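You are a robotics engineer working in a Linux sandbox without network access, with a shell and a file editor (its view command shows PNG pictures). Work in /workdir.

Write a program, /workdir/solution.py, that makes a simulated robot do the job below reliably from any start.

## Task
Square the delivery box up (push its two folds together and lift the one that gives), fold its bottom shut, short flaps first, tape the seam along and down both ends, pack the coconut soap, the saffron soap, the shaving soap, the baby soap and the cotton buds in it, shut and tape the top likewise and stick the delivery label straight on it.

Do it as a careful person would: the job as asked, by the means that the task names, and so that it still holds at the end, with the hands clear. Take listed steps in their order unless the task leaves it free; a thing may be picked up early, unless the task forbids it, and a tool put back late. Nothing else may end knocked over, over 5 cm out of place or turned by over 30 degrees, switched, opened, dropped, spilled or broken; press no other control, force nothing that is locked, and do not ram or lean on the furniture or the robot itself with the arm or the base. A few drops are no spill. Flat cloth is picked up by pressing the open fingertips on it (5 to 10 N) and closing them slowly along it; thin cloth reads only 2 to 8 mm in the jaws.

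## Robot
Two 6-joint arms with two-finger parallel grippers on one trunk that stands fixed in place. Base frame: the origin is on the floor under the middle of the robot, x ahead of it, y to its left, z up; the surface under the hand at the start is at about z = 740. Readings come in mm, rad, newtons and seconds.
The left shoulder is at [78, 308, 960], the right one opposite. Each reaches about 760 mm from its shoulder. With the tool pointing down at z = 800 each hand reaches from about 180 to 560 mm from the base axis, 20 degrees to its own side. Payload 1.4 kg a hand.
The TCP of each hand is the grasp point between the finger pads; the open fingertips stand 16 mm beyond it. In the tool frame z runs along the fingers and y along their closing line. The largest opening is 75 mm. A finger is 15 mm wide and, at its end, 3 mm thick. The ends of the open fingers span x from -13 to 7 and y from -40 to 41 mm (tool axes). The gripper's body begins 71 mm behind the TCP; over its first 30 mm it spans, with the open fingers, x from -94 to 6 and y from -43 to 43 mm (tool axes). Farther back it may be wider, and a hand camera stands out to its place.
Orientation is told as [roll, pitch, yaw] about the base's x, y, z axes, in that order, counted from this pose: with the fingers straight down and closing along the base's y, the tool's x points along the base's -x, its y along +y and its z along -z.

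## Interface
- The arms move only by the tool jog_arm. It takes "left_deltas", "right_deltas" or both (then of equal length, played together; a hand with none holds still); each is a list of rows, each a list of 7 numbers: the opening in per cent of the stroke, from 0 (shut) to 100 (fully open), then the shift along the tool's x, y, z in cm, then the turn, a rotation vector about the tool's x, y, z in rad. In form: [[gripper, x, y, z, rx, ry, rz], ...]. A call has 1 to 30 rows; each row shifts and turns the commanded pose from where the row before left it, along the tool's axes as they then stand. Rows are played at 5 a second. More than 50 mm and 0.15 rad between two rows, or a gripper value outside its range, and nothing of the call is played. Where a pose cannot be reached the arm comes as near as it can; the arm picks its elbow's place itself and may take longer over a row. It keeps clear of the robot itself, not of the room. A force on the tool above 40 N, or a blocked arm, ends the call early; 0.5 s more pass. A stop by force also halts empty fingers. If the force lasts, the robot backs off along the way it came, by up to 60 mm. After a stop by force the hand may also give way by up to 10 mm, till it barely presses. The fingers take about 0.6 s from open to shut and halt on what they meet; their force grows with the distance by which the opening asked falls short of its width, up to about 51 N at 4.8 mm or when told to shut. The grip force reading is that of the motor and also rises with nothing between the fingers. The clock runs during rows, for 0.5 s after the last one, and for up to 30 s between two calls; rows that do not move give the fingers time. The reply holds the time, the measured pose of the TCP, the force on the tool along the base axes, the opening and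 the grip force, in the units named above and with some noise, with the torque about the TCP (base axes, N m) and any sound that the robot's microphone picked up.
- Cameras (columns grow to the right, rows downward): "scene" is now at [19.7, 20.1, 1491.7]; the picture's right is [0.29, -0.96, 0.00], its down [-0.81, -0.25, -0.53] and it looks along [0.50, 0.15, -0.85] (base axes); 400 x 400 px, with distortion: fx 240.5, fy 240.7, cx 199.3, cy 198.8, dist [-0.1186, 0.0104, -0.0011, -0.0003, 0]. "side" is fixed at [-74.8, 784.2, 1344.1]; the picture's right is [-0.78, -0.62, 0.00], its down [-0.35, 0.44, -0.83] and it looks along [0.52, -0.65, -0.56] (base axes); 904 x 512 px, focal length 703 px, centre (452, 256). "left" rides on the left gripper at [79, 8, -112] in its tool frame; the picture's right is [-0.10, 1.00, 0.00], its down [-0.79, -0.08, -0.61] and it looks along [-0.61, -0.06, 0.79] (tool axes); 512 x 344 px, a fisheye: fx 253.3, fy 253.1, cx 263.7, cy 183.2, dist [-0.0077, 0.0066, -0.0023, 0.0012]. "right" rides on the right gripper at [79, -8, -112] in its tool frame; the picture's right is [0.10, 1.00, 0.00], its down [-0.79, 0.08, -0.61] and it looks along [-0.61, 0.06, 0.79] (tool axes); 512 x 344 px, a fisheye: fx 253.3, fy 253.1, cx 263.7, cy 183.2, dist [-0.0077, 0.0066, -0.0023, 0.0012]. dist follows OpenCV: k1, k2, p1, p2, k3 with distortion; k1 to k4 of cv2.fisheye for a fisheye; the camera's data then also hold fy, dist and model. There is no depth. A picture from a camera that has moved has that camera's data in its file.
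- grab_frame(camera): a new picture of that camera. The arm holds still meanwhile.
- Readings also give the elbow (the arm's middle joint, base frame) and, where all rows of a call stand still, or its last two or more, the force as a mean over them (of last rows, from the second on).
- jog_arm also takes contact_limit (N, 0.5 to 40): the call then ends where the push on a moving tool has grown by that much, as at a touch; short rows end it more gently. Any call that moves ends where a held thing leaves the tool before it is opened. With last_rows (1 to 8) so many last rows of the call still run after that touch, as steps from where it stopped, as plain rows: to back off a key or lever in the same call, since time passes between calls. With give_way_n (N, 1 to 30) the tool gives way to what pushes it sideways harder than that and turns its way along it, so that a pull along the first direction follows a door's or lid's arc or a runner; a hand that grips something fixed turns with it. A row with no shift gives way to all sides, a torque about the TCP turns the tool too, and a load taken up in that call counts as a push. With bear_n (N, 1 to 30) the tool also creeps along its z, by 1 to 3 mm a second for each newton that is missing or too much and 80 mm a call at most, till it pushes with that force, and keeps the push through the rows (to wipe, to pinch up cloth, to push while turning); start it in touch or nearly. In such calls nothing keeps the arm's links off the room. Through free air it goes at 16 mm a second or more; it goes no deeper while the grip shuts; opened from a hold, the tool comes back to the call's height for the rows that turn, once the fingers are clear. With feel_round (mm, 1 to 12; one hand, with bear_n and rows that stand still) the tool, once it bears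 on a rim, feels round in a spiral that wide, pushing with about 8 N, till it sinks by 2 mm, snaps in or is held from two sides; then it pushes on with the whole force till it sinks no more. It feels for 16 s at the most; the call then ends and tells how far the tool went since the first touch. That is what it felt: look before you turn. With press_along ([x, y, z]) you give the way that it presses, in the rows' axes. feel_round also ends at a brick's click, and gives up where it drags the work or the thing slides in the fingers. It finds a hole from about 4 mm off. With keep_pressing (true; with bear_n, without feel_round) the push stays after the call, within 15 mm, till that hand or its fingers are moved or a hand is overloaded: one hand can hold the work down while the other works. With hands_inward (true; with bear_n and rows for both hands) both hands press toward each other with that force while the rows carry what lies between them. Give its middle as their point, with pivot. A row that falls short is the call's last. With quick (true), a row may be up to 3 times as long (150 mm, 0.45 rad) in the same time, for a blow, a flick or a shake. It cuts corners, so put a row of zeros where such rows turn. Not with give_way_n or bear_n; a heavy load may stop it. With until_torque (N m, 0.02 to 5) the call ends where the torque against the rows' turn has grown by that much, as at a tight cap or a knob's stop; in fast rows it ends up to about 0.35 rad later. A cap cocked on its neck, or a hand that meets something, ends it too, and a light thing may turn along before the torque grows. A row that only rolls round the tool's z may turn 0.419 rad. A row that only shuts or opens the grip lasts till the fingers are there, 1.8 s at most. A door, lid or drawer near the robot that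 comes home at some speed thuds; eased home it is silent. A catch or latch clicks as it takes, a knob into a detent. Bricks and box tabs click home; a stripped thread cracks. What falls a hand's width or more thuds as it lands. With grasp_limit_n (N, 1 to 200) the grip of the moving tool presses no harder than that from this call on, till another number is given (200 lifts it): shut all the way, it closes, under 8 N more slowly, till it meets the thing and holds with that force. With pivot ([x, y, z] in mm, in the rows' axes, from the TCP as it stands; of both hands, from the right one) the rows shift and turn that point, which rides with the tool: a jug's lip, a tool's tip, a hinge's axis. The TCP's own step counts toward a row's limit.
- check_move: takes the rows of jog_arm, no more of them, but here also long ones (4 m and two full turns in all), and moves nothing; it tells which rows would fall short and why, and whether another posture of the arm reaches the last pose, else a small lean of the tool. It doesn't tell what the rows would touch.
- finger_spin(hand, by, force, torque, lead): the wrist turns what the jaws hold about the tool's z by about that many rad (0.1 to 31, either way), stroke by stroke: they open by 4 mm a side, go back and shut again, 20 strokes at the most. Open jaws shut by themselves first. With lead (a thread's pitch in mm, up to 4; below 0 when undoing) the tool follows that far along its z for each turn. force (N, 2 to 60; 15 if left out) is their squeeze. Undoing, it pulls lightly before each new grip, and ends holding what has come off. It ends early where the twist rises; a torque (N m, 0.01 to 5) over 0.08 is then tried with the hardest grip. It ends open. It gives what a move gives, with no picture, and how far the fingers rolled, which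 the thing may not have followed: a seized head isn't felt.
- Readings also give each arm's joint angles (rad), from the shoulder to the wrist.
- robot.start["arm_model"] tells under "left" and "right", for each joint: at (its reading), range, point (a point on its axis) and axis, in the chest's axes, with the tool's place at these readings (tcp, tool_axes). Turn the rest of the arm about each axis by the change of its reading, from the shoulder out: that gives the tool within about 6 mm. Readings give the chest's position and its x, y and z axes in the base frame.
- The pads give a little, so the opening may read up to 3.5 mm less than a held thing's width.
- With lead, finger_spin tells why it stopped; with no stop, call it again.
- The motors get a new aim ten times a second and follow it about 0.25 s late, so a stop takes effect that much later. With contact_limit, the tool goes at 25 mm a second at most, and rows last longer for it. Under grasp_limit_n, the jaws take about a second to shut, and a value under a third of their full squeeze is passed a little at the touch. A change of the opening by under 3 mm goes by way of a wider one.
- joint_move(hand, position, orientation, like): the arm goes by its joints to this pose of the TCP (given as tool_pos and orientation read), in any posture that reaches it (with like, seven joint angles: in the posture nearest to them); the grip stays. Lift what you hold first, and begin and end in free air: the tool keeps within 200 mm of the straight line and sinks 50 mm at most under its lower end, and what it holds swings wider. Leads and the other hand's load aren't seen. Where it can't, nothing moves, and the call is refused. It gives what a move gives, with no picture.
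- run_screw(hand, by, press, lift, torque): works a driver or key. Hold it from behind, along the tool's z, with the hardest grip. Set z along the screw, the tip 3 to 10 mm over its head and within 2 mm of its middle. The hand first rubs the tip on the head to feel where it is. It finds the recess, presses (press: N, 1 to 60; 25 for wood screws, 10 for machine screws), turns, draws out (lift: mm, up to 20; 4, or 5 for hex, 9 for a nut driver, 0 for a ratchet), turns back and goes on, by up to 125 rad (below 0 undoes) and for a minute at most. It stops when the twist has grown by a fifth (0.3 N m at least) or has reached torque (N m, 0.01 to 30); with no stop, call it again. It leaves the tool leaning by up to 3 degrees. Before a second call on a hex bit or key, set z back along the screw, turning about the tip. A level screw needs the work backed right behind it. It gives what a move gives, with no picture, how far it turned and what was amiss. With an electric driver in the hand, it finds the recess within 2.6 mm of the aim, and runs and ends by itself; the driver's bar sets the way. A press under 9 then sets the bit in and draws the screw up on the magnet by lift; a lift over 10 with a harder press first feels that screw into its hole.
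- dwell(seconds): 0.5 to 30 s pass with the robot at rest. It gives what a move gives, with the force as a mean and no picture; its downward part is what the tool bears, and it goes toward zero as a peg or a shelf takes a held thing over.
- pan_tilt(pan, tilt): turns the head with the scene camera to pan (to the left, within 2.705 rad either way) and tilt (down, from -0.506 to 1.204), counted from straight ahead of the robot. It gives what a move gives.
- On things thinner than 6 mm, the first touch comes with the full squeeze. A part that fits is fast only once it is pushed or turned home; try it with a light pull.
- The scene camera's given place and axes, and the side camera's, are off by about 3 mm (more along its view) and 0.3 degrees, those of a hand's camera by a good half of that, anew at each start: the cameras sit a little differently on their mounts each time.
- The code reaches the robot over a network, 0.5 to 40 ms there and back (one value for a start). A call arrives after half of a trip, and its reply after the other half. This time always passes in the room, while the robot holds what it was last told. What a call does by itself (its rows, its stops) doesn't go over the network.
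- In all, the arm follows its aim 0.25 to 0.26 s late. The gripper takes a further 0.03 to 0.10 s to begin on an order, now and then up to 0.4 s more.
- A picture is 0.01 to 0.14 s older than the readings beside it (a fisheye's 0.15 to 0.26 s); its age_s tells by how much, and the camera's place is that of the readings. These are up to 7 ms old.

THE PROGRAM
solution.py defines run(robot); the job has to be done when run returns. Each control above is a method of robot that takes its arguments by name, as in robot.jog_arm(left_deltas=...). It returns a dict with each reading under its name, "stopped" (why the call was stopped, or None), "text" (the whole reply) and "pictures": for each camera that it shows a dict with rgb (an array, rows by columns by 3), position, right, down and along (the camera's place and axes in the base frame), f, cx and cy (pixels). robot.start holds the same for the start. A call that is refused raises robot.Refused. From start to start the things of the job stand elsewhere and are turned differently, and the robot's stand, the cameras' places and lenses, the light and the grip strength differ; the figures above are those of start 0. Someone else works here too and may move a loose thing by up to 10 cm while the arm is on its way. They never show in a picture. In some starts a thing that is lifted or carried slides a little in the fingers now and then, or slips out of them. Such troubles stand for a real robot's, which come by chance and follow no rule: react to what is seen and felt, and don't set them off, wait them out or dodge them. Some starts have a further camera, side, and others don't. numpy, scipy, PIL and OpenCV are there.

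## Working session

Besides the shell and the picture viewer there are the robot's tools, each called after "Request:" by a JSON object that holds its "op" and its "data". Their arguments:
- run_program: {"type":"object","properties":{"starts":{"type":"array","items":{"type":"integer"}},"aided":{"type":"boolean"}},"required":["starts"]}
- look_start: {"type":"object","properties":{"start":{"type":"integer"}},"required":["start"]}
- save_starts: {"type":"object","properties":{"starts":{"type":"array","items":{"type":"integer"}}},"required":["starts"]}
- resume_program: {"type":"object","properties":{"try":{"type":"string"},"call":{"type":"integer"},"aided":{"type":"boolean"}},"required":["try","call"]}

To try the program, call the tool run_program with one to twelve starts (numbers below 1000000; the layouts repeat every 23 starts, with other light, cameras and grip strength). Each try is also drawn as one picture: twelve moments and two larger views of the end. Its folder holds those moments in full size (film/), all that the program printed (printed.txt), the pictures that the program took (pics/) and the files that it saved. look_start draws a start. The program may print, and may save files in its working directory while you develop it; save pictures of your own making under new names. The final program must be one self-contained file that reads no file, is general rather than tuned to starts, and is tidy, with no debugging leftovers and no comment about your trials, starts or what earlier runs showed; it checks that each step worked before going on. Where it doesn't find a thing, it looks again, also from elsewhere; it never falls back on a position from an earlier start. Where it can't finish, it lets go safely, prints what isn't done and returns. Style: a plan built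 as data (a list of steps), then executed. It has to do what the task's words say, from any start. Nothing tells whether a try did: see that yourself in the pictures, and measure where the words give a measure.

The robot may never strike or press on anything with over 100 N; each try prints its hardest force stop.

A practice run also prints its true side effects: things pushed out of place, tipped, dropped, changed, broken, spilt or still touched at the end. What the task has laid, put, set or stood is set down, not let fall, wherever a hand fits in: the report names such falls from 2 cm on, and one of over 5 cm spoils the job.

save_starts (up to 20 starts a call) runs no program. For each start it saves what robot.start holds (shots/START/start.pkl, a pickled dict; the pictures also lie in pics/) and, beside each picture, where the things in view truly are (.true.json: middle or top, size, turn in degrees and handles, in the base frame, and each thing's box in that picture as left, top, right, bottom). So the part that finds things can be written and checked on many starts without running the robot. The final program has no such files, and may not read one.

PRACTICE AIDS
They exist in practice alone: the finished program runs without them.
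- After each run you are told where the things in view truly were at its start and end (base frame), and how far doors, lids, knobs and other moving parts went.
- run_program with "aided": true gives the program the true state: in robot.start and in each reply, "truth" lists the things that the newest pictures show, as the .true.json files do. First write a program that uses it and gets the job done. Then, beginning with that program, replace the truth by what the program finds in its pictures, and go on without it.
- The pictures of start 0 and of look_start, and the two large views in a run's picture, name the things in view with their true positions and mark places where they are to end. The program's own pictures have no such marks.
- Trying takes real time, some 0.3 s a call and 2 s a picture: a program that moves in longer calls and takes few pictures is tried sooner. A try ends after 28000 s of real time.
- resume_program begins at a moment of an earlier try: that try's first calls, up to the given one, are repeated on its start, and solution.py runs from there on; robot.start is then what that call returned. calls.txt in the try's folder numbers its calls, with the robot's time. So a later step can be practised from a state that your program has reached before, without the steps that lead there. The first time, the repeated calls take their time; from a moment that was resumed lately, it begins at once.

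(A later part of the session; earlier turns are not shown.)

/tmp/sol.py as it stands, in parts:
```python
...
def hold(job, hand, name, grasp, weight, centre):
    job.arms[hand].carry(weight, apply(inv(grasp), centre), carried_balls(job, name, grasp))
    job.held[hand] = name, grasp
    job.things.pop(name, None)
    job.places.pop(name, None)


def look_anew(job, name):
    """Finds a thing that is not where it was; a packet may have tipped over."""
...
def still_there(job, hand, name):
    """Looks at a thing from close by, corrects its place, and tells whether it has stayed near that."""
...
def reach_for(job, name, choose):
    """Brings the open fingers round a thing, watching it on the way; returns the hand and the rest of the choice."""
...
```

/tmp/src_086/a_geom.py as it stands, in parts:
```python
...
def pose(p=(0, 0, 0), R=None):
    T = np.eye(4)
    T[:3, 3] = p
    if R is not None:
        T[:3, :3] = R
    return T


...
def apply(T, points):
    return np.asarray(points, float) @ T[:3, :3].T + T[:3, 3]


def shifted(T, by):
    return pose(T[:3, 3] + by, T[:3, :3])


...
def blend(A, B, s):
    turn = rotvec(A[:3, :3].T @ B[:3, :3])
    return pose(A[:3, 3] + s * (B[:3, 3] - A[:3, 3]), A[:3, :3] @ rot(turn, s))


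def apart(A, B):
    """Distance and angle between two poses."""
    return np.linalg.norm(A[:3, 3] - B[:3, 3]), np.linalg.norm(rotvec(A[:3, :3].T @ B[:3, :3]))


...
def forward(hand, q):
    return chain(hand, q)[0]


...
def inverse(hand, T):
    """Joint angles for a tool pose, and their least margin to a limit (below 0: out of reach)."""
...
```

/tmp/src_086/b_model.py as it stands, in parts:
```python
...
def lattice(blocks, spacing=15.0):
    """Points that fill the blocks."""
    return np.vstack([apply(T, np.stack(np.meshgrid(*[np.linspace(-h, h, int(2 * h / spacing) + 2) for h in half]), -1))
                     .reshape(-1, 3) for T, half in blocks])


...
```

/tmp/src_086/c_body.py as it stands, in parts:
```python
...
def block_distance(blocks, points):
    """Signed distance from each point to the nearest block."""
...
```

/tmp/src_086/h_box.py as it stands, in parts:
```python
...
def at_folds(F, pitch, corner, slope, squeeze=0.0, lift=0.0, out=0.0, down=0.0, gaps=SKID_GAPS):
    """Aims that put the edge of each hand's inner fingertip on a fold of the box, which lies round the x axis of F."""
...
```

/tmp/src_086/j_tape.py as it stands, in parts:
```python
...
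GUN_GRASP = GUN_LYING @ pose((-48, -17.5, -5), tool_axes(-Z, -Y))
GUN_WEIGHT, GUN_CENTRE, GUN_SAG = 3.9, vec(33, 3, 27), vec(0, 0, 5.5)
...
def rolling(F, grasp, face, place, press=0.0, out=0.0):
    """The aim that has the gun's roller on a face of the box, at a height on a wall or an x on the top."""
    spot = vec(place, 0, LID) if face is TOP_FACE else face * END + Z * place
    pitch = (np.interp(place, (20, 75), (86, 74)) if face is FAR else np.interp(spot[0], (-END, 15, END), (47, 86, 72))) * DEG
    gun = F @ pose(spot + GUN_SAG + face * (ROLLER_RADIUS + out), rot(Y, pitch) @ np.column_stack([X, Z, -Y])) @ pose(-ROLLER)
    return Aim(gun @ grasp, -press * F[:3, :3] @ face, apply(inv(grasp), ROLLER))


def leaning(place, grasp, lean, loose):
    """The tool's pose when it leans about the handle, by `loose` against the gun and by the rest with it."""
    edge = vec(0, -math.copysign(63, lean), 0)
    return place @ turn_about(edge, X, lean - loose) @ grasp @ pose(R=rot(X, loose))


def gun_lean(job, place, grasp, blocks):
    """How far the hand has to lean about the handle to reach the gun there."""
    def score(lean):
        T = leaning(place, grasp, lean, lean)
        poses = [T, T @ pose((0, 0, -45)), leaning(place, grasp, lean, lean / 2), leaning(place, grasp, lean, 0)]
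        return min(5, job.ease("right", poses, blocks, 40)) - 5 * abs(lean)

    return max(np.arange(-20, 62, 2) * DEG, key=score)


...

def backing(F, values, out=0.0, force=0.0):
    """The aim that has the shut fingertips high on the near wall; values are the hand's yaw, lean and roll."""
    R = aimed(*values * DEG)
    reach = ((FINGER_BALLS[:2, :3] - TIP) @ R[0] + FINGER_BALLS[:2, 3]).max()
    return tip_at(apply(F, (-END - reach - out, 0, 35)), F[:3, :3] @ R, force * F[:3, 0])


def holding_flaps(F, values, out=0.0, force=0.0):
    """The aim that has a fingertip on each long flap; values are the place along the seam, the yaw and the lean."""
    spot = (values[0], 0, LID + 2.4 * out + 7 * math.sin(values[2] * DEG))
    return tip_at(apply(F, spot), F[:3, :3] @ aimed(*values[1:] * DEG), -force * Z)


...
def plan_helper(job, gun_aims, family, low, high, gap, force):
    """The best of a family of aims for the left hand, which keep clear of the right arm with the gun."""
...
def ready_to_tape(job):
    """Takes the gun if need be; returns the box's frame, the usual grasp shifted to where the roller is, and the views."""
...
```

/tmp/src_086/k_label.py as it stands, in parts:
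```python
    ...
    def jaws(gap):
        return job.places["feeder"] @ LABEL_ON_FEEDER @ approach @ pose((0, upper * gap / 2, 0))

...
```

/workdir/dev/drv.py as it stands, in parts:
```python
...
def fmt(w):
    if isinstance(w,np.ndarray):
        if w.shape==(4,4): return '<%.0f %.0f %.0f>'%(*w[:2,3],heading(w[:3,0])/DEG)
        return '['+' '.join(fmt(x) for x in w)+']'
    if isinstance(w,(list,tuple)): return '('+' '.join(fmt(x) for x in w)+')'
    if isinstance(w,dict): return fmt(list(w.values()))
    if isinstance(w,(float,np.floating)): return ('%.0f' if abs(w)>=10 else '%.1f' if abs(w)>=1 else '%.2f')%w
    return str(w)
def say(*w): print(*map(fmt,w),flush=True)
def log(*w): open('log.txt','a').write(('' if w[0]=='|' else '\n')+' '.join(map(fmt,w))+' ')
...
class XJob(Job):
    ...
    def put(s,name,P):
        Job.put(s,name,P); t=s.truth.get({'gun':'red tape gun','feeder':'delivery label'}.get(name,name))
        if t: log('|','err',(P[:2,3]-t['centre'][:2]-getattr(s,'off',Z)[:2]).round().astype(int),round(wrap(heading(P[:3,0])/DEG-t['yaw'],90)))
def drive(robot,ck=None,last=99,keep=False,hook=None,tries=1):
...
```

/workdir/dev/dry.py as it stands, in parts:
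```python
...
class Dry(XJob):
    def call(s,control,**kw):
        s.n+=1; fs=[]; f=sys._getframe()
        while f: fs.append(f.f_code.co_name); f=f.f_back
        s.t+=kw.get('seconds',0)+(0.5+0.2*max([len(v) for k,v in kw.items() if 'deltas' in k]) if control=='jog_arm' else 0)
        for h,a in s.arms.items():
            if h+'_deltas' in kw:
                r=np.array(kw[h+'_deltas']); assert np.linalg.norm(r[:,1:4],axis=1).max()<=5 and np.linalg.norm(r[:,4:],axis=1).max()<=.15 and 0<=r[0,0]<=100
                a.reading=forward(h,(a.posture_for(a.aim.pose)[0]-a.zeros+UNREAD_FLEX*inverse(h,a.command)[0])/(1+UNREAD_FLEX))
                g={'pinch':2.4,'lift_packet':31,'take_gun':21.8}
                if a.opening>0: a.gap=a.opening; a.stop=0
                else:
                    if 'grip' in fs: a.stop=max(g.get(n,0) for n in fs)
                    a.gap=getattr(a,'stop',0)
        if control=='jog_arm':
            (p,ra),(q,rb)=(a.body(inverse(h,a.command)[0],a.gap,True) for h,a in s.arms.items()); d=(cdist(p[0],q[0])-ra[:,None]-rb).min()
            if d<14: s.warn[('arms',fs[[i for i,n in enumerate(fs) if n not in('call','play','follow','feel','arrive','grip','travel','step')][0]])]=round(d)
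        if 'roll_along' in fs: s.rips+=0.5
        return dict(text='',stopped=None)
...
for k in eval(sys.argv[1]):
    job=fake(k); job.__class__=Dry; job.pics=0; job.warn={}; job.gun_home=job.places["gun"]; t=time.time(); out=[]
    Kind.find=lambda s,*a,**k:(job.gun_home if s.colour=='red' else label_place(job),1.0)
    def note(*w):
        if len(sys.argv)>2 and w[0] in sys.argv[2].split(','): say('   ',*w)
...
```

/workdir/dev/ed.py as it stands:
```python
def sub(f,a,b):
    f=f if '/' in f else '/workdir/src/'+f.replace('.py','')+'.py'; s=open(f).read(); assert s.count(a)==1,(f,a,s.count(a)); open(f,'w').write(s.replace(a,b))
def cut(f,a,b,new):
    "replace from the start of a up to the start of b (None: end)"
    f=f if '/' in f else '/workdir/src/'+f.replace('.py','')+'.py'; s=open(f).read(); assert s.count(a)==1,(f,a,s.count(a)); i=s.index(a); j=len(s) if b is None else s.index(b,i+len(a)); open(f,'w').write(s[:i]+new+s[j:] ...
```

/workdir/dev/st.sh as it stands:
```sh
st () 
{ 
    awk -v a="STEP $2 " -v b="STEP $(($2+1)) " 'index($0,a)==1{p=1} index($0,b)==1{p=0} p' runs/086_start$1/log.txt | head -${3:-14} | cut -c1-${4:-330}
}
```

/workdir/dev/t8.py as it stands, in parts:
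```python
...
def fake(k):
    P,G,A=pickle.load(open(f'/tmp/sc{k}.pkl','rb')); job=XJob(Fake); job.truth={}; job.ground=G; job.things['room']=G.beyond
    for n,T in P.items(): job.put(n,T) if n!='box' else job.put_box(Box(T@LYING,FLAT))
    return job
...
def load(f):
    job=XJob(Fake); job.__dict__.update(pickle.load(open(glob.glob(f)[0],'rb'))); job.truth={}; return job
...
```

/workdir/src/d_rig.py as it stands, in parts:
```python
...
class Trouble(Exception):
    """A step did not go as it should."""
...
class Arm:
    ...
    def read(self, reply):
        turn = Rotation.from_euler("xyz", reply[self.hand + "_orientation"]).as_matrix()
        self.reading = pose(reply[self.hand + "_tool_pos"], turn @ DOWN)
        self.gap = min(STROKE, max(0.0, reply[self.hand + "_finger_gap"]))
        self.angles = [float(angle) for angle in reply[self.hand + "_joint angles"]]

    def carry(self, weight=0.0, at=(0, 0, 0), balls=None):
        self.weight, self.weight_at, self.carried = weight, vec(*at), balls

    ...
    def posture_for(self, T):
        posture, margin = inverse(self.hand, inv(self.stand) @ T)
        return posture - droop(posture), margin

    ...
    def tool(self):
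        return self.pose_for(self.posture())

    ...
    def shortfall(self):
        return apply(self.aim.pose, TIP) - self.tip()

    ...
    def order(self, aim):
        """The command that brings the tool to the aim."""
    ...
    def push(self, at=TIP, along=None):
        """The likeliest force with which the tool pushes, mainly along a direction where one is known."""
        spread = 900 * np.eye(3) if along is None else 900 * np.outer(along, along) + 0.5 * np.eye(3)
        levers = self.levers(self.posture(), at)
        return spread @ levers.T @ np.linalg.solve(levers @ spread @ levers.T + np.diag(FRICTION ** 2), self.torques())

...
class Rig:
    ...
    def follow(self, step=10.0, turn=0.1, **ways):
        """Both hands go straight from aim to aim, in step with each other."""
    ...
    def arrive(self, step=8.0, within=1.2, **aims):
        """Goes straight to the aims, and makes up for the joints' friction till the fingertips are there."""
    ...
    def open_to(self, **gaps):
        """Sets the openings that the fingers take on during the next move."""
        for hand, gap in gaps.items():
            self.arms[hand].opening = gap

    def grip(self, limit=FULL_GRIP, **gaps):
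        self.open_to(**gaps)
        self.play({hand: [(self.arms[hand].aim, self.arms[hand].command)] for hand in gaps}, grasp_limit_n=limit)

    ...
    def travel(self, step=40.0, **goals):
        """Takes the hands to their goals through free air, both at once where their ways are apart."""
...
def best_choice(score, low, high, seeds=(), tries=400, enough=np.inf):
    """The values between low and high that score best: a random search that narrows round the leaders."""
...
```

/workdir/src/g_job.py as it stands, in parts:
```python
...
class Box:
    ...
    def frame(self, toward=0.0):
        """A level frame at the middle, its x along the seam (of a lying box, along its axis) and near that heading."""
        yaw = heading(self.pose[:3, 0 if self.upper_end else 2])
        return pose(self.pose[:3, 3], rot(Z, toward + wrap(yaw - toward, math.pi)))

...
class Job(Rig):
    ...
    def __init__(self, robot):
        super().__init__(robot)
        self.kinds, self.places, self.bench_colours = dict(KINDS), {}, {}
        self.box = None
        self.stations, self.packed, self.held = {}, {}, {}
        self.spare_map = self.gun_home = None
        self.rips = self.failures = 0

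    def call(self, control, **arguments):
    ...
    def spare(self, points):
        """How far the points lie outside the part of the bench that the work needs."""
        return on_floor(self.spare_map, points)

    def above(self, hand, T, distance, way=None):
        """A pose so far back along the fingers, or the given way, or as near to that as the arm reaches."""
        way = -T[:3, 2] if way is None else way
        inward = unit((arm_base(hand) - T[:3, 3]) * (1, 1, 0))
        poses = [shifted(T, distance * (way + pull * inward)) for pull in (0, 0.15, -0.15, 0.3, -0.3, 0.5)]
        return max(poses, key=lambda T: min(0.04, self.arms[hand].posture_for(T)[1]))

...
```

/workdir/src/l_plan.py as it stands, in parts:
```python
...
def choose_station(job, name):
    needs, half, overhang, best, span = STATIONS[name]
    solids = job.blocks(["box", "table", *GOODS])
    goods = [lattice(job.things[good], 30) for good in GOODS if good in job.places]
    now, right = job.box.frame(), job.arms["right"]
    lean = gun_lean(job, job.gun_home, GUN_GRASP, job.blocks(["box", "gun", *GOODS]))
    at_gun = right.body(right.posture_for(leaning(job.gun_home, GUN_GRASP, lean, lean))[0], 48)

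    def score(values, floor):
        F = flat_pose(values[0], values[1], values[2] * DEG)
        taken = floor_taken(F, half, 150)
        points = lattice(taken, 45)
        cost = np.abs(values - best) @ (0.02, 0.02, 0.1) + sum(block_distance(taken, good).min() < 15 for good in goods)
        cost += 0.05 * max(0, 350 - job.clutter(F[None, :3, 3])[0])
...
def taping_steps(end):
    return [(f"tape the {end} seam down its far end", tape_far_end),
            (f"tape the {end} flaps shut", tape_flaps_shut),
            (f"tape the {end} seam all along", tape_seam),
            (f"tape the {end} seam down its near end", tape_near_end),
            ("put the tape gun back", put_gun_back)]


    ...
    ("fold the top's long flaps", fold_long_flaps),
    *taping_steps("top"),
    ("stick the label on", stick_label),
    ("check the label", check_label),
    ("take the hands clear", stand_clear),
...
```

View /workdir/view/a.jpg

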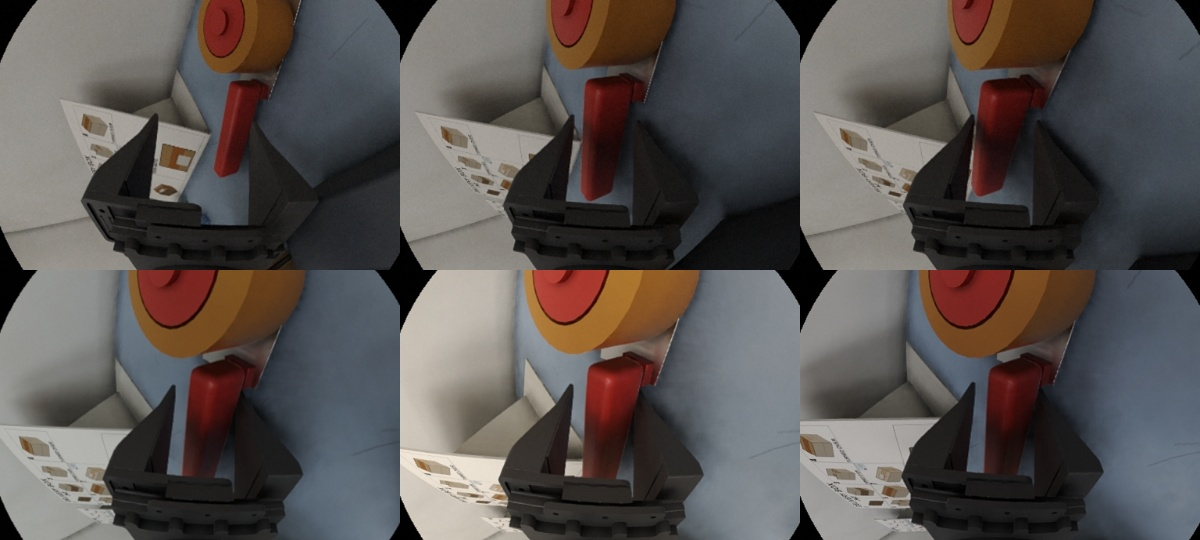

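```bash
cd /workdir; . dev/st.sh; for s in 3 18 22 2 5 21; do echo "== $s"; st $s 7 40 260 | grep "helper" | head -2; done; for s in 5 18 22 21 2 3; do echo "== near $s"; st $s 10 40 330 | grep "helper\|  ! " | head -2 | sed 's/(the readings are from after the stop); the commanded pose is now the measured one//'; done; st 21 21 40 260 | grep helper;  st 21 24 40 330 | grep "helper\|  ! "
```

```text
== 3
   265 helper 33 [-19 42 -83] | 5:1 | 8:1 | 19:2 | 20:2 | 26:2 | 37:2 | 38:2 | 42:2 | 43:2 | 49:2 
   319 helper 31 [-19 42 -83] | 5:1 | 7:1 | 15:2 | 25:2 | 25:2 | 37:2 | 39:2 | 43:2 | 42:2 | 47:3 
== 18
   289 helper 33 [-19 42 -83] | 11:1 | 11:1 | 16:1 | 20:1 | 25:1 | 33:2 | 38:2 | 43:2 | 44:2 | 46:2 
   342 helper 32 [-19 42 -83] | 11:1 | 10:1 | 14:1 | 20:1 | 25:1 | 34:2 | 42:2 | 42:2 | 45:2 | 49:2 
== 22
   268 helper 33 [-19 42 -83] | 10:1 | 11:1 | 16:1 | 19:1 | 26:1 | 34:2 | 40:2 | 42:2 | 44:2 | 46:2 
   322 helper 31 [-19 42 -83] | 10:1 | 12:2 | 14:2 | 24:2 | 24:2 | 30:2 | 39:3 
== 2
   265 helper 26 [-19 42 -83] | 7:1 | 8:1 | 17:2 | 23:2 | 27:2 | 34:2 | 39:3 
== 5
   266 helper 26 [-19 42 -83] | 9:1 | 10:1 | 16:2 | 16:2 | 24:2 | 29:2 | 41:3 
== 21
   265 helper 26 [-19 42 -83] | 9:1 | 8:1 | 15:2 | 22:2 | 32:3 
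== near 5
   351 helper 36 [15 43 25] 
  ! 360 jog_arm stopped in row 2 (right hand): the arm was blocked; the commanded pose is now the measured one [-0.01 0.02 0.01 0.14 -0.03 -0.00] [-0.02 -0.04 -0.06 -0.27 -0.11 -0.21] 
== near 18
   548 helper 9.0 [15 55 -30] 
  ! 557 jog_arm stopped in row 2 (right hand): the arm was blocked; the commanded pose is now the measured one [-0.01 0.01 0.01 0.11 -0.02 0.00] [-0.04 -0.04 -0.06 -0.27 -0.11 -0.22] 
== near 22
   406 helper 38 [33 37 2.6] 
  ! 416 jog_arm stopped in row 3 (right hand): the arm was blocked; the commanded pose is now the measured one [-0.02 0.03 0.01 0.16 -0.03 -0.00] [-0.04 -0.04 -0.08 -0.31 -0.10 -0.23] 
== near 21
   346 helper 36 [15 43 25] | 40:1 | 41:1 | 38:1 | 31:2 | 24:2 | 15:2 | 9:3 
== near 2
   349 helper 26 [15 43 25] | 41:1 | 40:1 | 38:1 | 33:2 | 22:2 | 17:2 | 12:3 
== near 3
   405 helper 27 [15 43 25] | 39:1 | 40:1 | 36:1 | 23:2 | 22:2 | 18:2 | 6:3 
  ! 424 jog_arm ['heard: snap'] [0.01 -0.03 -0.03 -0.09 -0.01 -0.04] 
   776 helper 26 [-43 30 -74] | 12:2 | 12:2 | 21:2 | 26:2 | 38:3 
   855 helper 34 [15 43 25] | 40:1 
  ! 864 jog_arm stopped in row 1 (right hand): the arm was blocked; the commanded pose is now the measured one [-0.02 0.04 0.02 0.14 -0.00 -0.01] [-0.04 -0.05 -0.04 -0.28 -0.11 -0.21] 
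  ! 869 jog_arm ['heard: snap'] [0.00 -0.02 -0.03 -0.09 -0.00 -0.03] 
   883 helper 11 [15 55 -30] | 41:1 | 38:1 | 36:1 | 28:2 | 22:2 | 13:3 
```

```bash
cd /workdir; cat > /tmp/e1.py <<'EOF'
from ed import *
f='j_tape'
cut(f,'def gun_lean','def backing','''def gun_lean(job, place, grasp, without=("gun",), most=32):
    """The ease of taking the gun square there, and how far the hand leans about the handle for it."""
    def score(lean):
        T = leaning(place, grasp, lean, lean)
        poses = [T, T @ pose((0, 0, -45)), job.above("right", T, 85), leaning(place, grasp, lean, 0)]
        return min(6, job.ease("right", poses, blocks, 48, touched=FIXED["table"])) - 2 * abs(lean), lean

    blocks = job.blocks(["table", *without])
    return max(score(lean * DEG) for lean in range(-20, most + 1, 2))


def resting_place(job):
    """The gun's own place or, where the hand would lean too far there, the nearest free one where it need not."""
    def place(values):
        return shifted(job.gun_home, (*values[:2], 0)) @ pose(R=rot(Z, values[2] * DEG))

    def score(values, floor):
        T, lean, cost = place(values), values[3] * DEG, np.linalg.norm(values * (1, 1, 4, 0)) / 25 + values[3] / 10
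        points = apply(T, body)
        room = min(8, block_distance(blocks, points).min() - 12, block_distance(goods + blocks[:1], points).min() - 35,
                   job.spare(points).min() + 15, block_distance(blocks, apply(place(values / 2), body)).min())
        poses = [leaning(T, GUN_GRASP, lean, loose) @ pose((0, 0, back)) for loose in (lean, 0) for back in (0, -85)]
        return min(room, job.ease("right", poses, blocks, 48, None, floor + cost, FIXED["table"])) - cost

    if gun_lean(job, job.gun_home, GUN_GRASP, most=32 - 6 * job.slips)[0] > 0:
        return job.gun_home
    blocks, body = job.blocks(["gun", "table"]), lattice(KINDS["gun"].solid, 30)
    goods = [part for name in GOODS if name in job.places for part in job.things[name]]
    ease, values = best_choice(score, (-170, -90, -25, 10), (0, 120, 25, 28), [(-60, 0, 0, 26)], 600)
    job.note("rest", ease, values)
    return place(values)


def slide_gun(job, goal):
    """Takes the handle across its corners, with the hand leaning far, and slides the gun along the bench."""
    def grasp(values):
        along, lean, pitch = values
        return shifted(GUN_GRASP, (along, 0, 5)) @ pose(R=rot(X, lean * DEG) @ rot(Y, pitch * DEG)) @ pose((0, -4, -6))

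    def score(values, floor):
        poses = [place @ grasp(values) for place in (job.places["gun"], goal)]
        poses += [blend(*poses, 0.5)] + [job.above("right", T, back) for T in poses for back in (40, 85)]
        ease = job.ease("right", poses, job.blocks(["gun", "table"]), 60, None, floor, FIXED["table"])
        return min(12, ease) - np.abs(values) @ (0.02, 0.05, 0.05)

    def choose():
        ease, values = best_choice(score, (-85, 36, -35), (0, 64, 35), [(0, 48, 0), (-80, 55, 0)], 300)
        job.note("slide", ease, values)
        return "right", grasp(values), 56

    arm = job.arms["right"]
    reach_for_gun(job, choose)
    job.grip(right=0)
    if arm.gap < 18:
        raise Trouble("the fingers missed the tape gun's handle")
    start, end = arm.aim.pose, goal @ inv(job.places.pop("gun")) @ arm.aim.pose
    for share in [*np.linspace(0, 1, int(apart(start, end)[0] / 15) + 2)[1:], 1]:
        job.feel(most=GENTLE, right=shifted(blend(start, end, share), 2 * Z))
    job.follow(right=arm.tool())
    leave_gun(job, goal, 56)


def reach_for_gun(job, choose):
    """The gun's own place is where it lies when the fingers first come round it."""
    untouched = job.places.get("gun") is job.gun_home and not job.gun_used
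    reach_for(job, "gun", choose)
    job.gun_home, job.gun_used = job.places["gun"] if untouched else job.gun_home, True


def leave_gun(job, place, gap):
    job.grip(right=gap)
    job.put("gun", place)
    job.follow(right=[job.above("right", job.arms["right"].aim.pose, back) for back in (40, 85)])
    job.grip(right=STROKE)
    still_there(job, "right", "gun")
    if "gun" not in job.places:
        look_anew(job, "gun")


def take_gun(job):
    """Grips the gun's handle; the gun comes round square to the jaws as they shut."""
    def choose():
        ease, lean = gun_lean(job, job.places["gun"], GUN_GRASP)
        job.note("gun lean", ease, lean / DEG)
        if ease < -4:
            raise Trouble("the tape gun lies out of reach")
        return "right", GUN_GRASP @ pose(R=rot(X, lean)), 48

    if "right" in job.held:
        return
    if "gun" not in job.places:
        look_anew(job, "gun")
    for _ in range(2):
        if gun_lean(job, job.places["gun"], GUN_GRASP, most=32 - 6 * job.slips)[0] < 0:
            slide_gun(job, resting_place(job))
    arm = job.arms["right"]
    reach_for_gun(job, choose)
    job.grip(right=0)
    job.note("gun gap", arm.gap)
    if not 18 < arm.gap < 27:
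        job.slips = 1
        raise Trouble("the tape gun's handle does not sit square in the fingers")
    hold(job, "right", "gun", GUN_GRASP, GUN_WEIGHT, GUN_CENTRE)
    job.follow(right=[job.above("right", arm.aim.pose, rise, Z) for rise in (15, 100)])


def lay_gun_down(job):
    """Stands the gun on its edge, and lets it roll flat between the loosening jaws."""
    if "right" not in job.held:
        return
    arm, grasp = job.arms["right"], job.held["right"][1]
    balls, arm.carried = arm.carried, None
    place = resting_place(job)
    lean = gun_lean(job, place, grasp, most=40)[1]
    arm.carried = balls
    on_edge = leaning(place, grasp, lean, 0)
    job.travel(right=job.above("right", on_edge, 90, Z))
    job.arrive(right=shifted(on_edge, 3 * Z))
    arm.carry()
    job.follow(right=on_edge)
    del job.held["right"]
    for loose in np.linspace(0, lean, int(abs(lean) / (14 * DEG)) + 1)[1:]:
        job.open_to(right=22 * math.cos(loose) + 26 * abs(math.sin(loose)))
        job.follow(4, right=leaning(place, grasp, lean, loose))
    leave_gun(job, place, 48)


def put_gun_back(job):
    lay_gun_down(job)
    for _ in range(4):
        if "gun" not in job.places:
            look_anew(job, "gun")
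        if max(vec(*apart(job.places["gun"], job.gun_home)) / (32, 16 * DEG)) < 1:
            return
        if gun_lean(job, job.gun_home, GUN_GRASP, most=32 - 6 * job.slips)[0] > 0:
            take_gun(job)
            lay_gun_down(job)
        else:
            slide_gun(job, shifted(job.gun_home, -10 * X))
    raise Trouble("the tape gun is not back in its place")


''')
s=open('src/j_tape.py').read()
s=s.replace(', most=32 - 6 * job.slips','').replace('without=("gun",), most=32','without=("gun",), most=None').replace('range(-20, most + 1, 2)','range(-20, (most or job.steepest_lean) + 1, 2)').replace('        job.slips = 1\n','        job.steepest_lean = max(24, job.steepest_lean - 4)\n').replace('(0, 120, 25, 28), [(-60, 0, 0, 26)]','(0, 120, 25, job.steepest_lean - 5), [(-60, 0, 0, 26)]')
open('src/j_tape.py','w').write(s)
sub('g_job','''        self.spare_map = self.gun_home = None
''','''        self.spare_map = self.gun_home = None
        self.gun_used, self.steepest_lean = False, 32
''')
f='l_plan'
sub(f,'''gun_lean(job, job.gun_home, GUN_GRASP, job.blocks(["box", "gun", *GOODS]))''','''gun_lean(job, job.gun_home, GUN_GRASP, ["box", "gun", *GOODS], 60)[1]''')
sub(f,'''            ("put the tape gun back", put_gun_back)]''','''            ("lay the tape gun down", lay_gun_down)]''')
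sub(f,'''    *taping_steps("top"),
''','''    *taping_steps("top"),
    ("put the tape gun back", put_gun_back),
''')
sub('/workdir/dev/dry.py',"'take_gun':21.8}","'take_gun':21.8,'slide_gun':38}")
sub('/workdir/dev/dry.py',"job=fake(k); job.__class__=Dry;","job=load(f'/workdir/runs/086_start{k}/ck1.pkl') if os.path.exists(f'/workdir/runs/086_start{k}') else fake(k); job.__class__=Dry; job.keep=0;")
open('/workdir/dev/drv.py','a').write('''def lags(job):
    "after each feel with the gun, log lags"
    f=job.feel
    def feel(*a,**k):
        try: f(*a,**k)
        finally:
            if 'right' in k and 'right' in job.held:
                A=job.arms['right']; aim=k['right']; F=job.box.frame()
                if isinstance(aim,Aim): log('     at',apply(inv(F),apply(A.tool(),aim.at)),'aim',apply(inv(F),apply(aim.pose,aim.at)),'p',np.linalg.norm(aim.push),'lag',A.lag(),apart(A.command,A.reading),'trim',A.aim.trim,'F',A.push(aim.at),'L',-job.arms['left'].shortfall())
    job.__dict__['feel']=feel
''')
EOF
dev/py /tmp/e1.py; grep -h "gun gap" runs/086_start*/log.txt | tr '\n' ' '; grep "STEP 10 " runs/086_start5/log.txt; cat dev/dryall.sh; dev/go.sh "ck=('086_start5',10),keep=True,last=10,hook=lags"; (dev/py dev/dry.py [6,13,16] rest,slide,"gun lean",move > /tmp/d1.txt 2>&1 &)
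```

```text
   241 gun gap 39     228 gun gap 39     282 gun gap 22     201 gun gap 38     258 gun gap 22     258 gun gap 22     769 gun gap 22     260 gun gap 22     258 gun gap 22     258 gun gap 22  STEP 10 call 347 t 615: tape the bottom seam down its near end 
cd /workdir; export OMP_NUM_THREADS=1 OPENBLAS_NUM_THREADS=1
python3 dev/dry.py [5,2,6,16,7,9] $1 > /tmp/o1 2>&1 & python3 dev/dry.py [13,0,3,18,21,22] $1 > /tmp/o2 2>&1; wait; cat /tmp/o1 /tmp/o2 | cut -c1-250
```

Request:
{"op": "resume_program", "data": {"try": "086_start5", "call": 347, "aided": true}}

```text
start 5: the program ran to its end; ended at 637 s after 17 calls; force stops 0; side effects: order gun is still touched; picture: runs/087_start5/film.png
truly, at the start (base frame, mm): delivery box middle [307.0, 164.0, 742.0], turned -93.0 degrees; coconut soap middle [260.0, 342.0, 766.0], turned 88.0 degrees; delivery box inside top [262.0, 166.0, 813.0], turned -93.0 degrees; saffron soap middle [519.0, 413.0, 766.0], turned -18.0 degrees; shaving soap middle [389.0, 353.0, 760.0], turned 97.0 degrees; baby soap middle [497.0, 189.0, 764.0], turned 84.0 degrees; cotton buds middle [505.0, 324.0, 762.0], turned 47.0 degrees; delivery label middle [219.0, -145.0, 815.0], turned -89.0 degrees; delivery box back wall middle [300.0, 24.0, 751.0], turned to 178.0 degrees (shut 90.0, open 0.0); delivery box back bottom flap middle [214.0, 28.0, 751.0], turned to 0.0 degrees (shut 90.0, open 0.0); display hook middle [302.0, 492.0, 751.0], turned -87.0 degrees; delivery box back top flap middle [387.0, 20.0, 751.0], turned to 0.0 degrees (shut 90.0, open 0.0); delivery box front bottom flap middle [220.0, 168.0, 742.0], turned to 0.0 degrees (shut 90.0, open 0.0); delivery box left wall middle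 [308.0, 194.0, 748.0], turned to 2.0 degrees (shut 90.0, open 0.0); delivery box left bottom flap middle [226.0, 198.0, 748.0], turned to 0.0 degrees (shut 90.0, open 0.0); red price ticket middle [415.0, 485.0, 755.0], turned -87.0 degrees
truly, at the end (base frame, mm): delivery box middle [411.0, 63.0, 861.0], turned 8.0 degrees; coconut soap middle [257.0, 350.0, 766.0], turned -131.0 degrees; delivery box inside top [401.0, 134.0, 906.0], turned 8.0 degrees; saffron soap middle [519.0, 413.0, 766.0], turned -18.0 degrees; shaving soap middle [418.0, 391.0, 760.0], turned 139.0 degrees; baby soap middle [309.0, 435.0, 764.0], turned -99.0 degrees; cotton buds middle [505.0, 324.0, 762.0], turned 47.0 degrees; delivery label middle [219.0, -145.0, 815.0], turned -89.0 degrees; red tape gun middle [209.0, 86.0, 949.0], turned -12.0 degrees; delivery box back bottom flap middle [401.0, 171.0, 912.0], turned to 90.1 degrees (shut 90.0, open 0.0); delivery box front bottom flap middle [406.0, 99.0, 912.0], turned to 90.3 degrees (shut 90.0, open 0.0); delivery box back wall middle [397.0, 206.0, 861.0], turned to 92.1 degrees (shut 90.0, open 0.0); delivery box left bottom flap middle [338.0, 125.0, 908.0], turned to 90.0 degrees (shut 90.0, open 0.0); delivery box left wall middle [303.0, 121.0, 861.0], turned to 87.9 degrees (shut 90.0, open 0.0); delivery box front top flap middle [411.0, 63.0, 775.0], turned to 0.0 degrees (shut 90.0, open 0.0); delivery box back top flap middle [397.0, 206.0, 775.0], turned to 0.8 degrees (shut 90.0, open 0.0)
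truly, parts that move: delivery box back wall turns from 90 (shut) to 0 (open) degrees: 178 at the start, 45 to 178 on the way, 92.1 at the end; delivery box back bottom flap turns from 90 (shut) to 0 (open) degrees: 0 at the start, -1.3 to 90.3 on the way, 90.1 at the end; delivery box back top flap turns from 90 (shut) to 0 (open) degrees: 0 at the start, -0.4 to 1.8 on the way, 0.8 at the end; delivery box front bottom flap turns from 90 (shut) to 0 (open) degrees: 0 at the start, 0 to 90.3 on the way, 90.3 at the end; delivery box left wall turns from 90 (shut) to 0 (open) degrees: 2 at the start, 2 to 135 on the way, 87.9 at the end; delivery box left bottom flap turns from 90 (shut) to 0 (open) degrees: 0 at the start, 0 to 143.6 on the way, 90 at the end; delivery box front top flap turns from 90 (shut) to 0 (open) degrees: 0 at the start, -0.7 to 1.5 on the way, 0 at the end; delivery box left top flap turns from 90 (shut) to 0 (open) degrees: 0 at the start, 0 to 1.2 on the way, 1 at the end
FAILED step 10 call 364:
```

```bash
cd /workdir; cat runs/087*/log.txt | cut -c1-250; cat /tmp/d1.txt | cut -c1-200
```

```text
STEP 10 call 347 t 615: tape the bottom seam down its near end 
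   351 box 0.74 [0 0 0 88] | err [2 0 1] f=90 b=90 l=90 c=88 
   351 hold gun 0.32 [-2.9 0.19 0.59] [0.04 -2.9 -0.50] [0.38 0.07 0.23] 
   351 helper 36 [15 43 25] 
     at [-129 1.5 85] aim [-128 -0.00 78] p 0.00 lag [-0.00 -0.02 -0.03 -0.10 0.00 -0.05] (45 0.17) trim [0.19 -1.2 -0.15 -0.05 -0.02 -0.04] F [0.36 0.62 -0.43] L [-1.9 -1.1 2.3] 
     at [-124 -1.3 43] aim [-125 0.00 44] p 0.00 lag [0.01 -0.02 -0.02 -0.11 -0.01 -0.05] (45 0.17) trim [0.48 0.24 0.02 -0.09 -0.06 -0.02] F [0.17 -0.08 0.17] L [-1.1 -0.29 1.2] 
     at [-125 -1.4 42] aim [-125 0.00 44] p 0.00 lag [0.01 -0.02 -0.03 -0.11 -0.01 -0.05] (46 0.18) trim [0.85 0.35 -0.21 -0.06 -0.07 -0.04] F [-0.02 -0.48 0.53] L [-0.66 0.24 1.8] 
     at [-123 0.59 41] aim [-120 0.00 44] p 0.00 lag [0.00 -0.02 -0.03 -0.11 -0.00 -0.04] (49 0.18) trim [1.1 0.33 -0.44 -0.07 -0.10 -0.04] F [-0.23 -0.59 0.54] L [0.92 0.62 -0.48] 
     at [-118 0.91 46] aim [-120 0.00 44] p 0.00 lag [0.01 -0.02 -0.03 -0.11 -0.01 -0.04] (47 0.18) trim [0.35 0.07 -0.96 -0.02 -0.05 -0.01] F [-0.63 -1.3 1.1] L [0.58 -0.36 -0.06] 
     at [-119 1.9 46] aim [-120 0.00 44] p 0.00 lag [0.00 -0.02 -0.02 -0.10 -0.00 -0.04] (45 0.17) trim [0.57 -0.02 -0.50 -0.04 -0.08 0.01] F [-0.84 -1.5 1.2] L [0.34 0.78 -0.69] 
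     at [-115 0.23 45] aim [-116 0.00 44] p 2.0 lag [-0.01 -0.02 -0.03 -0.12 -0.03 -0.08] (55 0.22) trim [0.37 -0.34 -0.07 -0.02 -0.06 0.01] F [1.0 -0.90 0.91] L [-0.35 -0.65 -1.8] 
     at [-110 -2.1 46] aim [-116 0.00 44] p 5.5 lag [-0.02 -0.03 -0.03 -0.15 -0.08 -0.15] (75 0.33) trim [-0.27 -0.30 -0.26 -0.03 -0.03 0.00] F [4.1 -0.90 1.2] L [-0.06 2.3 -1.3] | 40:1 
  ! 362 jog_arm stopped in row 1 (right hand): the arm was blocked; the commanded pose is now the measured one [-0.02 0.01 0.01 0.14 -0.04 -0.02] [-0.03 -0.04 -0.05 -0.29 -0.10 -0.21] 
  ! 363 joint_move ['heard: snap'] 
     at [-165 -59 -53] aim [-116 0.00 38] p 5.5 lag [-0.00 -0.02 -0.02 -0.09 0.00 -0.04] (40 0.15) trim [0.00 0.00 0.00 0.00 0.00 0.00] F [0.00 0.07 0.19] L [-0.00 -0.00 -0.00] 
   364 TROUBLE stopped in row 1 (right hand): the arm was blocked; the commanded pose is now the measured one tape_near_end:331 tape_wall:240 roll_along:227 step:216 feel:105 feel:215 follow:210 play:184 
FAILED step 10 call 364: Stopped('stopped in row 1 (right hand): the arm was blocked; the commanded pose is now the measured one') attempt:234 tape_near_end:331 tape_wall:240 roll_along:227 step:216 feel:105 feel:215 follow:210 play:184 
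    move shaving soap left 10 [-1.0 0.00 0.00 0.00] 7.4 <423 392 -52>
    move coconut soap left 10 [1.0 0.00 0.00 0.00] 6.3 <425 491 102>
    move coconut soap right 7.1 [0.91 -9.0 -50 0.28] -28 <436 -200 177>
    rest -12 [-95 20 2.4 26]
    slide -16 [0.00 55 6.9]
    rest -12 [-95 20 2.4 26]
    slide -4.9 [-36 36 -21]
    gun lean -6.5 26
6 FAILED step 7: Trouble('the tape gun lies out of reach') tape_far_end:283 ready_to_tape:252 take_gun:128 reach_for_gun:97 reach_for:69 choose:117
    move coconut soap left 10 [-1.0 0.00 0.00 0.00] 7.6 <525 382 161>
    move baby soap left 9.2 [0.11 0.30 20 0.08] 6.0 <412 376 -78>
    rest 2.7 [-63 -11 4.8 26]
    slide 9.3 [-13 48 0.22]
    gun lean 5.1 26
    rest 2.7 [-63 -11 4.8 26]
    move shaving soap left 7.5 [0.39 11 -35 0.07] 6.8 <551 385 123>
    move cotton buds left 8.5 [0.66 -0.01 -36 0.13] 6.7 <516 380 102>
    gun lean 5.1 26
    rest 2.7 [-63 -11 4.8 26]
    slide 9.7 [-1.4 45 0.46]
13 ok calls 620 pics 165 t 1206 cpu 68 {}
    move coconut soap left 10 [-1.0 0.00 0.00 0.00] 7.4 <433 375 -113>
    move coconut soap right 5.6 [0.83 24 -50 0.09] -15 <432 -150 -130>
    move saffron soap left 10 [-1.0 0.00 0.00 0.00] 6.2 <424 491 -79>
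    rest 2.8 [-57 -17 5.1 27]
    slide 3.2 [-29 44 -13]
    gun lean 5.0 28
    rest 2.8 [-57 -17 5.1 27]
    move shaving soap left 10 [-1.0 0.00 0.00 0.00] 7.7 <469 392 75>
    move cotton buds left -1.0 [0.31 35 16 0.12] 6.2 <478 376 -111>
    gun lean 5.0 28
    rest 2.8 [-57 -17 5.1 27]
    slide 5.8 [-37 42 -17]
16 ok calls 625 pics 165 t 1213 cpu 72 {}
```

```bash
cd /workdir; grep -H "was blocked" runs/*/log.txt runs/*/printed.txt 2>/dev/null | grep -v "TROUBLE\|FAILED" | sed 's/the arm was blocked; the commanded pose is now the measured one//; s/jog_arm stopped in//; s/runs.//' | cut -c1-200 | head -40; cat > /tmp/t.py <<'EOF'
from t8 import *
job=load('/workdir/runs/086_start5/ck10.pkl'); F=job.box.frame(); R,L=job.arms['right'],job.arms['left']
def show(n,a,aim):
    q=a.posture_for(aim.pose)[0]-a.zeros; c=inverse(a.hand,a.order(aim))[0]; print(n,fmt(q),'lag',fmt(c-q),fmt(apart(forward(a.hand,q),forward(a.hand,c))))
for face,p in ((FAR,6),(FAR,38),(TOP_FACE,95),(TOP_FACE,0),(TOP_FACE,-94),(NEAR,38),(NEAR,6)): show(f'gun {face} {p}',R,rolling(F,GUN_GRASP,face,p,5.5))
show('hold',L,holding_flaps(F,vec(-55,-10,30),0,14)); R.carry()
S=job.stations['squaring']
for h,a in at_folds(S,0,10,0,25).items(): show('sq',job.arms[h],a)
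EOF
dev/py /tmp/t.py
```

```text
072_start0/log.txt:  ! 863  row 2 (right hand):  [0.09 -0.04 0.05 0.13 0.32 0.34] 
078_start1/log.txt:  ! 789  row 5 (left hand): the arm was blocked (hand on something outside); the commanded pose is now the measured one [0.00 0.08 0.08 0.36 -0.04 -0.00] 
078_start1/log.txt:  ! 819  row 4 (right hand):  [-0.00 0.06 0.07 0.23 0.02 0.01] [-0.01 0.11 0.06 -0.06 0.02 -0.03] 
078_start3/log.txt:  ! 795  row 1 (left hand): the arm was blocked (hand on something outside); the commanded pose is now the measured one [0.00 0.05 0.09 0.30 -0.00 0.02] [0.00 -0.01 0.03 0.02 0.02 0
081_start6/log.txt:  ! 185  row 2 (left hand): the arm was blocked (hand on something outside); the commanded pose is now the measured one [-0.14 -0.01 0.02 0.15 -0.50 -0.14] [0.10 -0.03 -0.05 -0.36 0
081_start6/log.txt:  ! 212  row 6 (left hand): the arm was blocked (hand on something outside); the commanded pose is now the measured one [-0.12 0.01 0.02 0.16 -0.42 -0.12] [0.09 -0.04 -0.07 -0.33 0.
081_start6/log.txt:  ! 240  row 6 (right hand): the arm was blocked (hand on something outside); the commanded pose is now the measured one [-0.11 0.01 0.02 0.16 -0.45 -0.12] [0.08 -0.05 -0.06 -0.35 0
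081_start6/log.txt:  ! 278  row 7 (left hand): the arm was blocked (hand on something outside); the commanded pose is now the measured one [-0.12 0.01 0.01 0.16 -0.44 -0.12] [0.08 -0.05 -0.07 -0.35 0.
086_start18/log.txt:  ! 557  row 2 (right hand):  [-0.01 0.01 0.01 0.11 -0.02 0.00] [-0.04 -0.04 -0.06 -0.27 -0.11 -0.22] 
086_start18/log.txt:  ! 583  row 3 (right hand):  [-0.02 0.02 0.02 0.12 -0.04 0.02] [-0.03 -0.04 -0.06 -0.33 -0.13 -0.24] 
086_start18/log.txt:  ! 610  row 1 (right hand):  [-0.03 0.02 0.04 0.14 -0.05 0.01] [-0.04 -0.03 -0.06 -0.35 -0.15 -0.27] 
086_start18/log.txt:  ! 636  row 4 (right hand):  [-0.03 0.02 0.04 0.15 -0.06 0.02] [-0.04 -0.03 -0.07 -0.37 -0.15 -0.28] 
086_start21/log.txt:  ! 864  row 1 (right hand):  [-0.02 0.04 0.02 0.14 -0.00 -0.01] [-0.04 -0.05 -0.04 -0.28 -0.11 -0.21] 
086_start22/log.txt:  ! 416  row 3 (right hand):  [-0.02 0.03 0.01 0.16 -0.03 -0.00] [-0.04 -0.04 -0.08 -0.31 -0.10 -0.23] 
086_start22/log.txt:  ! 442  row 3 (right hand):  [-0.02 0.01 0.02 0.12 -0.05 0.00] [-0.03 -0.05 -0.07 -0.31 -0.15 -0.25] 
086_start22/log.txt:  ! 471  row 1 (right hand):  [-0.03 0.04 0.05 0.14 -0.04 0.01] [-0.03 -0.04 -0.07 -0.40 -0.15 -0.27] 
086_start22/log.txt:  ! 499  row 4 (right hand):  [-0.04 0.01 0.02 0.13 -0.09 -0.03] [-0.02 -0.04 -0.08 -0.41 -0.19 -0.31] 
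086_start5/log.txt:  ! 360  row 2 (right hand):  [-0.01 0.02 0.01 0.14 -0.03 -0.00] [-0.02 -0.04 -0.06 -0.27 -0.11 -0.21] 
086_start5/log.txt:  ! 389  row 3 (right hand):  [-0.02 0.02 0.02 0.12 -0.02 0.02] [-0.04 -0.03 -0.07 -0.31 -0.13 -0.23] 
086_start5/log.txt:  ! 416  row 3 (right hand):  [-0.02 0.02 0.04 0.13 -0.05 0.01] [-0.04 -0.05 -0.07 -0.36 -0.13 -0.27] 
086_start5/log.txt:  ! 443  row 4 (right hand):  [-0.03 0.03 0.05 0.16 -0.05 0.03] [-0.03 -0.04 -0.08 -0.37 -0.16 -0.29] 
087_start5/log.txt:  ! 362  row 1 (right hand):  [-0.02 0.01 0.01 0.14 -0.04 -0.02] [-0.03 -0.04 -0.05 -0.29 -0.10 -0.21] 
023_start4/printed.txt:! 78  row 5 (left hand): the arm was blocked (hand on something outside); the commanded pose is now the measured one
023_start4/printed.txt:d_rig.Stopped: stopped in row 5 (left hand): the arm was blocked (hand on something outside); the commanded pose is now the measured one
037_start4/printed.txt:! 160  row 3 (left hand): the arm was blocked (hand on something outside); the commanded pose is now the measured one
037_start4/printed.txt:d_rig.Stopped: stopped in row 3 (left hand): the arm was blocked (hand on something outside); the commanded pose is now the measured one
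044_start4/printed.txt:! 144  row 8 (left hand): the arm was blocked (hand on something outside); the commanded pose is now the measured one
044_start4/printed.txt:d_rig.Stopped: stopped in row 8 (left hand): the arm was blocked (hand on something outside); the commanded pose is now the measured one
046_start4/printed.txt:! 220  row 1 (right hand): 
046_start4/printed.txt:d_rig.Stopped: stopped in row 1 (right hand): 
gun [1. 0. 0.] 6 [0.54 1.0 0.72 -0.21 1.1 -0.03] lag [0.03 -0.03 -0.01 0.05 0.09 0.14] (40 0.20)
gun [1. 0. 0.] 38 [0.55 0.95 0.77 -0.17 1.1 -0.10] lag [0.03 -0.03 -0.01 0.05 0.09 0.13] (41 0.19)
gun [0. 0. 1.] 95 [0.60 0.66 1.2 -0.29 1.0 -0.25] lag [0.00 0.01 0.01 0.02 0.00 -0.00] (13 0.04)
gun [0. 0. 1.] 0 [0.66 0.43 1.5 -0.40 0.99 -0.11] lag [0.00 0.01 0.01 0.01 0.00 -0.02] (9.5 0.02)
gun [0. 0. 1.] -94 [1.1 -0.14 2.3 -0.63 0.60 -0.65] lag [0.00 0.01 0.01 0.05 -0.00 0.03] (22 0.10)
gun [-1. -0. -0.] 38 [1.1 -0.15 2.5 -0.78 0.50 -0.71] lag [-0.03 -0.02 -0.03 -0.16 -0.09 -0.17] (78 0.35)
gun [-1. -0. -0.] 6 [1.2 -0.06 2.5 -0.94 0.50 -0.71] lag [-0.03 -0.02 -0.03 -0.16 -0.09 -0.17] (78 0.35)
hold [-0.62 -0.02 2.1 0.63 0.26 -0.41] lag [0.00 0.06 0.06 0.11 -0.03 0.00] (59 0.22)
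sq [0.11 0.60 2.1 0.51 -0.36 0.20] lag [-0.09 0.00 0.01 0.08 -0.45 -0.12] (104 0.47)
sq [0.45 0.60 2.0 0.37 0.33 0.49] lag [0.09 -0.02 -0.05 -0.26 0.33 0.11] (117 0.45)
```

```bash
cd /workdir; cat > solution.py <<'EOF'
import sys; sys.path.insert(0,'/workdir/dev')
sys.modules.pop('drv',None)
from drv import *
def run(robot):
    job=drive(robot,ck=('086_start5',10),last=9); A=job.arms['right']; F=job.box.frame(); g=GUN_GRASP
    def ramp(name,face,place,ps,steady=None,wig=3):
        last=None
        try:
            for i,p in enumerate(ps):
                job.feel(right=rolling(F,g,face,place+wig*(i%2),p),**({'left':steady(0,p)} if steady else {}))
                last=(p,A.lag(),apart(A.command,A.reading),A.push(A.aim.at)); log(name,*last)
            say(name,'no stop',*last)
        except Stopped as e: say(name,str(e)[:70],'at',p,'before',*last)
    job.travel(right=rolling(F,g,TOP_FACE,0,0,30)); job.feel(right=rolling(F,g,TOP_FACE,0,0,5))
    ramp('top',TOP_FACE,0,np.arange(4,20,1.0))
    job.follow(right=shifted(A.tool(),60*Z))
    F,g,_=ready_to_tape(job)
    gun_aims=[A.aim,rolling(F,g,NEAR,WALL_HIGH),rolling(F,g,NEAR,WALL_LOW)]
    steady=plan_helper(job,gun_aims,hooking,(15,-10,-30),(45,55,30),0,ROLLER_PRESS)
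    job.travel(right=rolling(F,g,NEAR,LID+40,0,14),left=steady(25)); job.feel(12,right=rolling(F,g,NEAR,LID+20,0,12))
    job.arrive(right=rolling(F,g,NEAR,30,0,9),left=steady(0))
    ramp('near',NEAR,30,np.arange(2,8,0.33),steady,0)
EOF
```

```text
(no output)
```

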